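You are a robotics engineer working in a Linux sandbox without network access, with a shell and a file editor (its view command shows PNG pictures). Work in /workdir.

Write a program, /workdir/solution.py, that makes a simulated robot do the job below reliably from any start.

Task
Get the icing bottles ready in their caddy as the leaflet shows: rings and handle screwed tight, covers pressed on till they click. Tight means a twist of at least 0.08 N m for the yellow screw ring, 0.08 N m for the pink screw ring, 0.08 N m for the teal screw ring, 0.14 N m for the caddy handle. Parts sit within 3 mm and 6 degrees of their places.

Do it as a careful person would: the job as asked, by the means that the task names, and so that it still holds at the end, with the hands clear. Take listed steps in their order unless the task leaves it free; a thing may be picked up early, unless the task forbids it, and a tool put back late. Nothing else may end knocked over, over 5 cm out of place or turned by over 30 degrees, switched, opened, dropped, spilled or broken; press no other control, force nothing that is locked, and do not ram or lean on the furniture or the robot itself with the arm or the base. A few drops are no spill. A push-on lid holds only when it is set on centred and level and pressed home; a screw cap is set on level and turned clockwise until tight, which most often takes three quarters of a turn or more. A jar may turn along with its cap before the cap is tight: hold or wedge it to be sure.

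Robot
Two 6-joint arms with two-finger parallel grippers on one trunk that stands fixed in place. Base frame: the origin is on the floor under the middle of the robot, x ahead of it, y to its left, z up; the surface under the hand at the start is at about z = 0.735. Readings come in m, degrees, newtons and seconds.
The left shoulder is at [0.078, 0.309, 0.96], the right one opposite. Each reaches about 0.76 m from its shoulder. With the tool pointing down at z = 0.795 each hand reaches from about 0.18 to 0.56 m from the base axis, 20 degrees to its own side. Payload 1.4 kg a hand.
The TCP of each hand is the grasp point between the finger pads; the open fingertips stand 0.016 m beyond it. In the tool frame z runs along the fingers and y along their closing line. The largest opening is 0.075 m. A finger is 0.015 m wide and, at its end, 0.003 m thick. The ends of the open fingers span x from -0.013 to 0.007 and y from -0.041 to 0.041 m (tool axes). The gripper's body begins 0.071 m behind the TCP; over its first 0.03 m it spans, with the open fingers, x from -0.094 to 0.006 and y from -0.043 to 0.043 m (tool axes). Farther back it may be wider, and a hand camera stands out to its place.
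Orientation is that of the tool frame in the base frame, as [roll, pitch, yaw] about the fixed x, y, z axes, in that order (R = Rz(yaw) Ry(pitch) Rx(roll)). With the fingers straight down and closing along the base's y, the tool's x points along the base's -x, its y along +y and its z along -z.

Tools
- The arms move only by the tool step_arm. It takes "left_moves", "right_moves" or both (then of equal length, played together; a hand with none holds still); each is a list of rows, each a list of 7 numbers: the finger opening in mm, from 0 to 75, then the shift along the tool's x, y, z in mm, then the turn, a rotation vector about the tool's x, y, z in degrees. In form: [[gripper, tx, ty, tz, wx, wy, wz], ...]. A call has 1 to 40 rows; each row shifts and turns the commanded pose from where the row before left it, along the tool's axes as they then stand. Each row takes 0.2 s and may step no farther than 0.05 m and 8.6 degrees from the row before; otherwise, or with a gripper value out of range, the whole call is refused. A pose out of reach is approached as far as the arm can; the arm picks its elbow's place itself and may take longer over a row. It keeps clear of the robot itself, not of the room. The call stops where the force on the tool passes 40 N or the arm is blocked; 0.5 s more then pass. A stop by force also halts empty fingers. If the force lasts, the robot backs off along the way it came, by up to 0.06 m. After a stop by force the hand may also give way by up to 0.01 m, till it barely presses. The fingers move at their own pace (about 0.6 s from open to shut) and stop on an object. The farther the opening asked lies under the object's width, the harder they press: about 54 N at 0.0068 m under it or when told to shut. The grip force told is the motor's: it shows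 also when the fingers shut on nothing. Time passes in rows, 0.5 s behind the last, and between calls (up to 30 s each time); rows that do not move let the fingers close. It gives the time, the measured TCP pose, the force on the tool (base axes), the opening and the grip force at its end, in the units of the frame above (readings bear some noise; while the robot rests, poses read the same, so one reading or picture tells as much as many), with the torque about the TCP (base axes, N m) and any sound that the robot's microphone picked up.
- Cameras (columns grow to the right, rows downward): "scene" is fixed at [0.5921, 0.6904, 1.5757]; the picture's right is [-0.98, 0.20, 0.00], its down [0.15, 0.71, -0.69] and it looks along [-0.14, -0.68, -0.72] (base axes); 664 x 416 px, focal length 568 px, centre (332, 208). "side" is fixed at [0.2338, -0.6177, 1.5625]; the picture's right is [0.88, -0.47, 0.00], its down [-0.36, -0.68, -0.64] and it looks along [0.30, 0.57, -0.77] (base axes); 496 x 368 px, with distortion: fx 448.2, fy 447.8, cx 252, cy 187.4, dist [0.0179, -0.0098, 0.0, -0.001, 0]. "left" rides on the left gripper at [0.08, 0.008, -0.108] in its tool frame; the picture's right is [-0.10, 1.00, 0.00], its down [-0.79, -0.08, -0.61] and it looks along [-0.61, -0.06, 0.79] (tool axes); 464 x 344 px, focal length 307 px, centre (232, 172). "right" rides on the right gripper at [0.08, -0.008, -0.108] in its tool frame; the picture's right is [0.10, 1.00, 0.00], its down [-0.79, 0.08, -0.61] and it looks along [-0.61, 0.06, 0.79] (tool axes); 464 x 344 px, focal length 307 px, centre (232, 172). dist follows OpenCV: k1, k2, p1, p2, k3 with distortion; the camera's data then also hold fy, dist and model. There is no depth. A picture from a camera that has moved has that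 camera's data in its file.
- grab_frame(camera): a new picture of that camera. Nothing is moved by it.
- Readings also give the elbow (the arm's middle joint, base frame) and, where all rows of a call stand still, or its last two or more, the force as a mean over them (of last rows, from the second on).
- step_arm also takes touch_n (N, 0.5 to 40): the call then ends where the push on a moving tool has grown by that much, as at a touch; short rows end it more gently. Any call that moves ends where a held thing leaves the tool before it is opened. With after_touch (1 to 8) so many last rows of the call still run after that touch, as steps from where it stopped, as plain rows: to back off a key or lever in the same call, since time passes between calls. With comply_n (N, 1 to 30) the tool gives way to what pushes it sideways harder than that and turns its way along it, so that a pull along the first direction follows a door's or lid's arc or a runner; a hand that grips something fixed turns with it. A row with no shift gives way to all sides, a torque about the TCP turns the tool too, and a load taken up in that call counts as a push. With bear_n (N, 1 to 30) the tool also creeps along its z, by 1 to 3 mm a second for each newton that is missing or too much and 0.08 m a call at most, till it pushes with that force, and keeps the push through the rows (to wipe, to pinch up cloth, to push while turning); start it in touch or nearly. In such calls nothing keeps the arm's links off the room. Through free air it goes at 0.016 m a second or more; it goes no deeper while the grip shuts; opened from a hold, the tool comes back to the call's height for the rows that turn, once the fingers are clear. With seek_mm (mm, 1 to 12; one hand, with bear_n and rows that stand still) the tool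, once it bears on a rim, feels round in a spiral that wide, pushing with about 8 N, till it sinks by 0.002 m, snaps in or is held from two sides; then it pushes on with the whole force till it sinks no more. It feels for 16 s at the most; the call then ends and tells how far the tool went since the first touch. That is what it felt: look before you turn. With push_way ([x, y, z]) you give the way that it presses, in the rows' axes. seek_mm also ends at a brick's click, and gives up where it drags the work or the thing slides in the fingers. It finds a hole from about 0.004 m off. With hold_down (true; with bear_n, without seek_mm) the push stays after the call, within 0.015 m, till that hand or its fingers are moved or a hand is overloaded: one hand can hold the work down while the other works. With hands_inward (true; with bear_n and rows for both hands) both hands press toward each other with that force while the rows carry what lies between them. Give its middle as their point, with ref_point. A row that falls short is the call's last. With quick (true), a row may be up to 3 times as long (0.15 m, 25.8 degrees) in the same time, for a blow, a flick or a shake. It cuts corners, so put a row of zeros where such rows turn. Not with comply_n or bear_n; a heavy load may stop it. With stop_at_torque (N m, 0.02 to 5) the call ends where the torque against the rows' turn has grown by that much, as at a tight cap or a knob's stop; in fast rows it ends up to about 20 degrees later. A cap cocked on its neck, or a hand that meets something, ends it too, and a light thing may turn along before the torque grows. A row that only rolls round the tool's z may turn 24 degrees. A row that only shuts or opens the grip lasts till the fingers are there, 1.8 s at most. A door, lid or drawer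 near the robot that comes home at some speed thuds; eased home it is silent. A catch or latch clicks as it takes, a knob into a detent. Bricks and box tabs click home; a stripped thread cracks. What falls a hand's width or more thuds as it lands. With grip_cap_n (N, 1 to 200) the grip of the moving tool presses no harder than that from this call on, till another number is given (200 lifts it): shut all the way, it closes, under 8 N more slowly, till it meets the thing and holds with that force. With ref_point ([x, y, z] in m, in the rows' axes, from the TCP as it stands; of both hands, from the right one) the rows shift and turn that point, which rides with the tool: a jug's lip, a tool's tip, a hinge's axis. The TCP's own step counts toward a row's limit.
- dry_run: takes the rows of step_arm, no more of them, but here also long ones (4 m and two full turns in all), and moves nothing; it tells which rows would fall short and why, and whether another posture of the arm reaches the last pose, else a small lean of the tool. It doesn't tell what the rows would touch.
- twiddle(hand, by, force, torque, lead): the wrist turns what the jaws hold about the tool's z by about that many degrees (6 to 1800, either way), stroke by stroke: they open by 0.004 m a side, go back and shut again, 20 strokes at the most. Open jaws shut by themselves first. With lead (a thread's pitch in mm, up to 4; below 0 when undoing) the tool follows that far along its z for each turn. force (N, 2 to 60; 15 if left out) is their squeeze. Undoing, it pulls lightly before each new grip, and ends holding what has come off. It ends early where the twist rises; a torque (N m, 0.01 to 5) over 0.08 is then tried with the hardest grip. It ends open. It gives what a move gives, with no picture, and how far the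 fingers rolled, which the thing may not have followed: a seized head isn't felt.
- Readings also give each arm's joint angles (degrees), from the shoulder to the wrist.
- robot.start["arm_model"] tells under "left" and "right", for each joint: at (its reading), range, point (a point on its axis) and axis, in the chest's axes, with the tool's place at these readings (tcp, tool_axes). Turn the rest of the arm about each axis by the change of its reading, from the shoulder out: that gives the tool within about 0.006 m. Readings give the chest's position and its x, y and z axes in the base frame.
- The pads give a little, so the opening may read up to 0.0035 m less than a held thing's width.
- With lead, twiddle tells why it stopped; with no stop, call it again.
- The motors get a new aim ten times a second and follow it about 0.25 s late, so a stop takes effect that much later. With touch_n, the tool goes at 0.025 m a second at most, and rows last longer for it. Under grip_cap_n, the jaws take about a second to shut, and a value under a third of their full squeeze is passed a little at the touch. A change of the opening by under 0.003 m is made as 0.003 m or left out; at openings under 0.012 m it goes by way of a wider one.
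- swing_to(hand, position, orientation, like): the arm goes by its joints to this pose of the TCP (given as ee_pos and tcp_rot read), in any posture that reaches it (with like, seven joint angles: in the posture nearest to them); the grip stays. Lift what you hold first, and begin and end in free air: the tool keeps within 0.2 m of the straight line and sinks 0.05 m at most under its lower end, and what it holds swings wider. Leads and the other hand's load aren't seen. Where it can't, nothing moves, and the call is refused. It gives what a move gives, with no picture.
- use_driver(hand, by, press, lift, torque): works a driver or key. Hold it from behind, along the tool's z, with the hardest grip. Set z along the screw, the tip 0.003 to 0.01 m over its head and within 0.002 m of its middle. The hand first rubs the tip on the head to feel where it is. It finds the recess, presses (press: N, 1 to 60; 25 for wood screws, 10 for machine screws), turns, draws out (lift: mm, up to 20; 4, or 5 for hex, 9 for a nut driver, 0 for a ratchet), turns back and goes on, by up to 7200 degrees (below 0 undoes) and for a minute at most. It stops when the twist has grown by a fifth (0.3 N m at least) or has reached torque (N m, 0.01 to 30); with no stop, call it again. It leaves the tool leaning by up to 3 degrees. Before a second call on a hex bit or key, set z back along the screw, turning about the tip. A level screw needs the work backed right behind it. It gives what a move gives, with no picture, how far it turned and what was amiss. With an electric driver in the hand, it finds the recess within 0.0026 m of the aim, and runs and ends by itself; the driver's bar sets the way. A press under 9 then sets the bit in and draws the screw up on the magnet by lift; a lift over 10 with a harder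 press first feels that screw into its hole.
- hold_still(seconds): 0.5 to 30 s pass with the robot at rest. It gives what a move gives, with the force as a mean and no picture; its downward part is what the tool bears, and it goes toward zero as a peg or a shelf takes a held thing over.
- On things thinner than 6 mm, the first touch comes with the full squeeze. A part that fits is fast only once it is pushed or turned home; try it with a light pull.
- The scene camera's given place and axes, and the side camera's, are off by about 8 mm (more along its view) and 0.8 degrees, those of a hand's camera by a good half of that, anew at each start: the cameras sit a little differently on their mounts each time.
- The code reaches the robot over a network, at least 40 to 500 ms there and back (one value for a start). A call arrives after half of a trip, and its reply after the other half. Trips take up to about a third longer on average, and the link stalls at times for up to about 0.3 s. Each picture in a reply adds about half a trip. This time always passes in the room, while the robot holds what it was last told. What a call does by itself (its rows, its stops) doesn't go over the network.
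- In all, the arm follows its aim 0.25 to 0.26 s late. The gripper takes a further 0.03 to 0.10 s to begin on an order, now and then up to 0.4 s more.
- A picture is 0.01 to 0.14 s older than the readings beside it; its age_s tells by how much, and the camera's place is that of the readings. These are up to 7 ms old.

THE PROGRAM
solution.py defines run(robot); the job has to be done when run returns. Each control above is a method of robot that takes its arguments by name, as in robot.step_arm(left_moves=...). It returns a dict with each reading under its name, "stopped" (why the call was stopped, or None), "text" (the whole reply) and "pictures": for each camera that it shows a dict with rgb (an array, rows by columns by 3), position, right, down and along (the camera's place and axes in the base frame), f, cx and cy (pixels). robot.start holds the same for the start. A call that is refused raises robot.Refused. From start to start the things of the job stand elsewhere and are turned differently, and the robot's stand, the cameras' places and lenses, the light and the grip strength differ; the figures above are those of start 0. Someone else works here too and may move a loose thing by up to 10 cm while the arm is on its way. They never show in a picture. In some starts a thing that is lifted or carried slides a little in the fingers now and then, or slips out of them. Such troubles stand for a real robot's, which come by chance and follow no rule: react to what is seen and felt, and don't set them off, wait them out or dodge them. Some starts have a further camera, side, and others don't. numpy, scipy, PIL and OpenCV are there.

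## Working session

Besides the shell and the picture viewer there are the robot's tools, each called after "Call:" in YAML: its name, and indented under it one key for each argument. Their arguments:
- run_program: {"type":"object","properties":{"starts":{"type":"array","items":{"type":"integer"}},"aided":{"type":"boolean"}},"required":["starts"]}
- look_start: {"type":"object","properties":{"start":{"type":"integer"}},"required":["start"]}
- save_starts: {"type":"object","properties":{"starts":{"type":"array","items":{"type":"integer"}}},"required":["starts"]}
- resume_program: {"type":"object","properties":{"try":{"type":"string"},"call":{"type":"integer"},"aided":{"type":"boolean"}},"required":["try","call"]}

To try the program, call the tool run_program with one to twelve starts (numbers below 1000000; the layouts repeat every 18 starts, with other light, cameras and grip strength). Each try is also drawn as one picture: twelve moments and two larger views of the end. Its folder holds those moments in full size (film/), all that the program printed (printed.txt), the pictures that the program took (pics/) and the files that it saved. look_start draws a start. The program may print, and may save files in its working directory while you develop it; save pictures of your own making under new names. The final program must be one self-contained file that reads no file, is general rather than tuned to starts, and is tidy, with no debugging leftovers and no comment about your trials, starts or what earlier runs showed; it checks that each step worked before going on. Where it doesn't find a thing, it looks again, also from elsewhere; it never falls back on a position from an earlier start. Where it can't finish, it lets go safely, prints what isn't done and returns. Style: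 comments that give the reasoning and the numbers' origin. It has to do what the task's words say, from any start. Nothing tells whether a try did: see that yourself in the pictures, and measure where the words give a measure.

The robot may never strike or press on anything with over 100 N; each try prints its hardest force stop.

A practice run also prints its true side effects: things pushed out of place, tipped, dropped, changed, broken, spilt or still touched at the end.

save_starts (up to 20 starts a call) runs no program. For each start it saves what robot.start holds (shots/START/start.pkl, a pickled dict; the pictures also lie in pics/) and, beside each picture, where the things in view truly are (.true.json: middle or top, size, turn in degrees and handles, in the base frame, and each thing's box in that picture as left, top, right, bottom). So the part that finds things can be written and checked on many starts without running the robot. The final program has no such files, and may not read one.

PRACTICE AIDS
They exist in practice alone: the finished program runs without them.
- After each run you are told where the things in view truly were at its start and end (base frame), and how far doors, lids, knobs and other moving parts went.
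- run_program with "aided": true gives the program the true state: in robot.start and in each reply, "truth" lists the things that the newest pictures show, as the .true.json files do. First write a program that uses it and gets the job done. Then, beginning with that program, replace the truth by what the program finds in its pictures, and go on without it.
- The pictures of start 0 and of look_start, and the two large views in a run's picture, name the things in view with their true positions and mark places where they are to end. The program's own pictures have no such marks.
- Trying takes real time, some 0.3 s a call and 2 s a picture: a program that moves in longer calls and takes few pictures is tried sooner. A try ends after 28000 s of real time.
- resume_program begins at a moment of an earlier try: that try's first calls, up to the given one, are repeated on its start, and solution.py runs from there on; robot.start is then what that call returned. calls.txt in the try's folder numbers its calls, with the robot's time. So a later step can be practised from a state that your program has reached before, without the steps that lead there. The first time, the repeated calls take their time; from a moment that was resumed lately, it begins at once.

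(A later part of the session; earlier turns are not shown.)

```bash
cd /workdir; cat src/f_find.py src/g_survey.py
```

```text
# ---------------------------------------------------------------- finding parts in pictures

WORK_AREA = np.array([(0.12, -0.62), (0.86, 0.62)])


def shows(pic, look, uv):
    return pick(pic.map(look), uv) / 255 * ((uv > 0) & (uv < pic.size - 1)).all(-1)


def marks_seen(pic, part, poses):
    """For each of many poses, 0 to 1: how well the picture bears out the part's marks."""
    return np.mean([shows(pic, look, pic.project(apply(poses, points))[0]).mean(1) for look, points in part.marks], 0)


def patches(pic, part, rest):
    """Places on the table where a patch in the picture has the colour and about the size of the part."""
    look, points = part.marks[0]
    points = apply(RESTS[part.kind][rest][0], points)
    size = norm(points[:, None] - points).max()
    mask = cv2.morphologyEx((pic.map(look) > 128).astype(np.uint8), cv2.MORPH_CLOSE, np.ones((3, 3)))
    _, _, stats, centres = cv2.connectedComponentsWithStats(mask)
    places = pic.on_level(centres, TABLE_Z + points[:, Z].mean())
    depth = pic.project(places)[1]
    span = stats[:, 2:4].max(1) * depth / pic.f / size
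    good = ((stats[:, 4] >= 5) & (depth < 0.65) & (span > 0.35) & (span < 2.2)
            & (places[:, :2] > WORK_AREA[0]).all(1) & (places[:, :2] < WORK_AREA[1]).all(1))
    return places[good][in_sight(pic, places[good], pic.hiders)]


def guesses(pictures, part, rest, place):
    """The few spots near a place where the part's marks fit best, each turned in a clearly different way."""
    local, period = RESTS[part.kind][rest]
    points = apply(local, part.marks[0][1])
    centre = points.mean(0)
    far = max(norm((apply(local, marks) - centre)[:, :2]).max() for _, marks in part.marks)
    steps = np.linspace(-1, 1, 11) * (0.006 + 0.15 * norm(points - centre).max())
    x, y, yaw = grid(place[X] + steps, place[Y] + steps, np.arange(0, period * DEG + 1e-6, min(15 * DEG, 0.005 / far)))
    spots = shift(x, y, TABLE_Z) @ turn(Z, yaw) @ shift(*-centre[:2])
    score = np.mean([marks_seen(pic, part, spots @ local) for pic in pictures], 0)
    enough, period = max(0.35, score.max() - 0.12), max(period, 1) * DEG
    for _ in range(4):
        best = score.argmax()
        if score[best] >= enough:
            yield spots[best]
        score = score * (np.abs(wrap(yaw - yaw[best], period)) > period / 9)


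def proof(pic, part, support, others):
    """0 to 1: how well a picture agrees with the part's outline and colours, and shows the table round it."""
    P, N, _ = outline(pic, part, others)
    if len(P) < 16:
        return 0.0
    uv, depth = pic.project(apply(part.T, P))
    beyond = uv + N * np.maximum(4, 4 * MM * pic.f / depth)[:, None]
    bare = in_sight(pic, pic.on_level(beyond, TABLE_Z), [part] + list(others) + pic.hiders)
    ground = shows(pic, "table", beyond) + (part.kind == "brush") * shows(pic, "brown", beyond)
    around = (ground[bare].sum() + 1) / (bare.sum() + 2)
    return (support.mean() * marks_seen(pic, part, part.T[None])[0]) ** 0.5 * around


def candidates(pictures, kind, colour, others, rests=(0,)):
    """Every distinct thing in the pictures that might be such a part, as (proof, part), the best first."""
    found, probe = [], Part(kind, colour)
    for rest in rests:
        seen = [(pic, place) for pic in pictures for place in patches(pic, probe, rest)
                if not any(covers(other, place) for other in others)]
        seen.sort(key=lambda entry: norm(entry[0].eye - entry[1]))
        while seen:
            same = [norm(place - seen[0][1]) < 0.012 + 0.1 * probe.width for _, place in seen]
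            group = [entry for entry, near in zip(seen, same) if near][:3]
            seen = [entry for entry, near in zip(seen, same) if not near]
            for spot in guesses([pic for pic, _ in group], probe, rest, np.mean([place for _, place in group], 0)):
                part = Part(kind, colour).lay(spot, rest)
                fit([(pic, part) for pic, _ in group], others, (6, 3))
                views = [pic for pic in pictures if in_sight(pic, apply(part.T, part.marks[0][1]), pic.hiders).mean() > 0.5]
                pairs = [(pic, part) for pic in sorted(views, key=lambda pic: norm(pic.eye - part.middle))[:4]]
                proofs = [proof(pic, part, support, others) for (pic, _), support in zip(pairs, fit(pairs, others, (3,)))]
                found.append((np.mean(sorted(proofs)[-2:] or 0), part))
    distinct = []
    for score, part in sorted(found, key=lambda entry: -entry[0]):
        if all(norm(part.middle - old.middle) > 0.018 for _, old in distinct):
            distinct.append((score, part))
    return distinct


def covers(part, place):
    """Whether a place lies within the part's footprint."""
    return gap_to_posts(np.array([[place[X], place[Y], TABLE_Z, 0]]), part.posts) < 0


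# ---------------------------------------------------------------- getting to know the robot and the table

# How far the joints' zeros differ from their readings (deg), judged from fits at many starts of the robot.
JOINT_ERRORS = np.radians([0.6, 0.5, 0.9, 1.8, 1.5, 2.5])
KIT = ([("bottle", colour, 1) for colour in POCKETS] + [("brush", None, 1), ("handle", None, 1)]
       + [("ring", colour, 1) for colour in POCKETS] + [("cover", None, 3), ("nozzle", None, 3)])
# The least proof that counts as having found a part. Right finds mostly score twice this.
ENOUGH = {"caddy": 0.3, "bottle": 0.2, "brush": 0.17, "handle": 0.25, "ring": 0.33, "cover": 0.33, "nozzle": 0.3}
CELL = 4 * MM


def cells_in(low, high, spacing):
    return np.column_stack(grid(np.arange(low[X], high[X], spacing), np.arange(low[Y], high[Y], spacing), TABLE_Z))


def in_order(arm, postures):
    """The postures, each time the one nearest to where the arm is."""
    postures = list(postures)
    while postures:
        yield postures.pop(int(np.argmin([np.abs(q - arm.q).max() for q in postures])))


def covering_views(room, cells, count, used=()):
    """For each free arm, postures whose pictures together show the cells well, each from several places and none as in used."""
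    x, y, z, heading, lean = grid(np.arange(0.2, 0.6, 0.05), np.arange(-0.5, 0.51, 0.06), (0.95, 0.99, 1.04),
                                  np.arange(-75, 76, 25) * DEG, np.arange(-40, 21, 15) * DEG)
    options, cameras = [], []
    free = [arm for arm in room.arms if not arm.load]
    for arm in free:
        q = arm.chain.ik(shift(x, y, z) @ leaning(heading, lean))
        q = q[joint_room(q) > 5 * DEG]
        q = q[room.clearance(arm, q) > room.margin]
        options += [(arm, posture) for posture in q]
        cameras.append(arm.chain.fk(q) @ arm.camera.local)
    cameras = np.vstack(cameras)
    eyes, Q = cameras[:, :3, 3], apply(inv(cameras), cells)
    u, v = np.moveaxis(Q[..., :2] / np.maximum(Q[..., 2:], MM) * 307, -1, 0)
    # Shut fingers hide a wedge that begins 40 pixels above the picture's middle.
    worth = (np.abs(u) < 210) & (np.abs(v) < 150) & (np.abs(u) > 0.66 * (v + 65))
    worth = worth * ramp(-norm(Q), -0.55, -0.3) * ramp((eyes[:, Z:] - TABLE_Z) / norm(Q), 0.4, 0.7)
    need, fresh, chosen = np.ones(len(cells)), np.ones(len(eyes)), []
    for eye in used:
        fresh *= 0.5 + 0.5 * ramp(norm(eyes - eye), 0.02, 0.08)
    for _ in range(count):
        best = (worth @ need ** 2 * fresh).argmax()
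        need *= 1 - 0.5 * worth[best]
        fresh *= 0.4 + 0.6 * ramp(norm(eyes - eyes[best]), 0.02, 0.1)
        chosen.append(options[best])
    return {arm: [q for owner, q in chosen if owner is arm] for arm in free}


def look_over(room, cells, count, used=(), finger_pictures=None):
    """Pictures that show the cells. With finger_pictures, a few with the fingers apart are added to that list."""
    pictures = []
    for arm, postures in covering_views(room, cells, count, used).items():
        openings = [] if finger_pictures is None else [60 * MM, 12 * MM, 28 * MM, 44 * MM, FULL_OPENING]
        for q in in_order(arm, postures):
            room.travel(arm, q)
            if openings:
                arm.set_fingers(openings.pop())
                finger_pictures.append((arm.snap(), arm.tool))
            if arm.opening > 0:
                arm.set_fingers(0)
            pictures.append(arm.snap())
    return pictures


def look_round(room, arm, target):
    """Seven pictures of a place from postures that differ as much as they can in every joint."""
    q, eyes = room.views(arm, target, 100, np.arange(0.24, 0.45, 0.03))
    distance = norm(eyes - target)
    zenith = np.arccos((eyes - target)[:, Z] / distance)
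    chosen = []
    for _ in range(7):
        novelty = np.min([np.abs(q - old).sum(1) for old in chosen], 0) if chosen else -2 * zenith
        chosen.append(q[(3 * distance - 0.7 * novelty + 4 * np.maximum(zenith - 55 * DEG, 0)).argmin()])
    pictures = []
    for posture in in_order(arm, chosen):
        room.travel(arm, posture)
        pictures.append(arm.snap())
    return pictures


def caddy_in(pictures):
    """The caddy as the one picture that shows it best has it, or None."""
    found = [entry for pic in pictures for entry in candidates([pic], "caddy", None, [])[:1]]
    score, caddy = max(found, key=lambda entry: entry[0], default=(0, None))
    return caddy if score > ENOUGH["caddy"] else None


def adjust(room, pairs, others, reaches):
    """Fit the arms' and cameras' errors together with the parts' places."""
    for arm in room.arms:
        arm.chain.sigma = JOINT_ERRORS
        arm.camera.expect(2, 0.4)
    support = fit(pairs + room.finger_pairs, others, reaches)
    for arm in room.arms:
        arm.chain.sigma = np.zeros(6)
        arm.camera.expect()
    return support[:len(pairs)]


def calibrate(room, pictures):
    """Find the caddy, and from it how each arm's joints are off. Returns the caddy and its pictures."""
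    for _ in range(3):
        caddy = caddy_in(pictures[::-1][:30])
        target = caddy.middle if caddy else np.array([0.5, 0, TABLE_Z])
        views = [pic for arm in room.arms for pic in look_round(room, arm, target)]
        caddy, pictures = caddy_in(views), pictures + views
        if caddy:
            caddy.parent.expect((30, 30, 0.3), (0, 0, 8))
            support = adjust(room, [(pic, caddy) for pic in views], (), (40, 30, 20, 14, 10, 6, 6, 3, 2))
            if np.median([s.mean() if len(s) else 0 for s in support]) > 0.3:
                caddy.parent.expect((4, 4, 0.3), (0, 0, 3))
                return caddy, views
    raise Trouble("the caddy was not found")


def best_views(pictures, part, others, count):
    seen = [pic for pic in pictures if in_sight(pic, part.middle[None], pic.hiders + [p for p in others if p is not part])[0]]
    return sorted(seen, key=lambda pic: norm(pic.eye - part.middle))[:count]


def find_kit(pictures, caddy):
    """The parts that the pictures show, and the names of those they don't."""
    parts, missing = [caddy], []
    for kind, colour, count in KIT:
        # Things of another kit lie farther off, so of two likely finds the one nearer to the caddy is preferred.
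        found = [(score - max(0, norm(part.middle - caddy.middle) - 0.42), part)
                 for score, part in candidates(pictures, kind, colour, parts)]
        found = [part for score, part in sorted(found, key=lambda entry: -entry[0]) if score > ENOUGH[kind]][:count]
        parts += found
        missing += [Part(kind, colour).name] * (count - len(found))
    return parts, missing


def map_table(room, pictures):
    """Note where the table is free, and put posts where something stands that is no part of the job."""
    cells = cells_in(*WORK_AREA, CELL)
    shape = len(set(cells[:, X])), len(set(cells[:, Y]))
    bare = np.zeros(len(cells))
    for pic in pictures:
        uv, depth = pic.project(cells)
        bare = np.maximum(bare, shows(pic, "table", uv) * (depth > 0.1) * (depth < 0.7))
    posts = [post for part in room.parts if part.kind != "brush" for post in part.posts]
    under_parts = gap_to_posts(np.column_stack([cells, 0 * bare])[:, None], posts) < 10 * MM
    free = cv2.morphologyEx(((bare > 0.6) | under_parts).reshape(shape).astype(np.uint8), cv2.MORPH_CLOSE, np.ones((3, 3)))
    _, labels, stats, _ = cv2.connectedComponentsWithStats(cv2.morphologyEx(free, cv2.MORPH_OPEN, np.ones((5, 5))))
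    free = (labels == 1 + stats[1:, 4].argmax()).astype(np.uint8)
    room.free_table = CELL * cv2.distanceTransform(np.pad(free, 1), cv2.DIST_L2, 5)[1:-1, 1:-1]
    table = cv2.fillConvexPoly(0 * free, cv2.convexHull(cv2.findNonZero(np.uint8(room.free_table > 0.025))), 1)
    clutter = cv2.morphologyEx(cv2.dilate(table, np.ones((5, 5))) * (1 - free), cv2.MORPH_OPEN, np.ones((3, 3)))
    room.fixtures = []
    for contour in cv2.findContours(clutter, cv2.RETR_EXTERNAL, cv2.CHAIN_APPROX_SIMPLE)[0]:
        corners = WORK_AREA[0] + CELL * cv2.boxPoints(cv2.minAreaRect(contour))[:, ::-1]
        short, long = sorted(corners[[1, 3]] - corners[0], key=norm)
        middle, half = corners.mean(0), (long - unit(long) * norm(short) * 0.8) / 2
        # The leaflets lie behind the far wall. Of the rest the brush's stand is the tallest near the parts, at 36 mm.
        if middle[X] < 0.72:
            room.fixtures.append((*(middle - half), *(middle + half), norm(short) / 2 + CELL / 2, TABLE_Z + 0.038))


def survey(room):
    """Calibrate, find every part and map the table."""
    cells, room.finger_pairs = cells_in((0.2, -0.5), (0.79, 0.51), 0.03), []
    pictures = look_over(room, cells, 18, finger_pictures=room.finger_pairs)
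    for arm in room.arms:
        own = [pic for pic in pictures if pic.frame.frame is arm.camera]
        arm.gain = white_balance(own)
        for pic in own:
            pic.gain = np.float32(arm.gain)
    fit(room.finger_pairs, reaches=(30, 20, 12, 8, 5, 3, 2))
    caddy, views = calibrate(room, pictures)
    pictures += views
    for attempt in range(3):
        if attempt:
            pictures += look_over(room, cells, 10, [pic.eye for pic in pictures])
        with held_fast(pic.frame.parent for pic in pictures):
            room.parts, missing = find_kit(pictures, caddy)
        if not missing:
            break
    pairs = [(pic, part) for part in room.parts for pic in best_views(pictures, part, room.parts, 14 if part is caddy else 5)]
    adjust(room, pairs, room.parts, (4, 3, 2))
    map_table(room, pictures)
    room.margin = 25 * MM
    return missing
```

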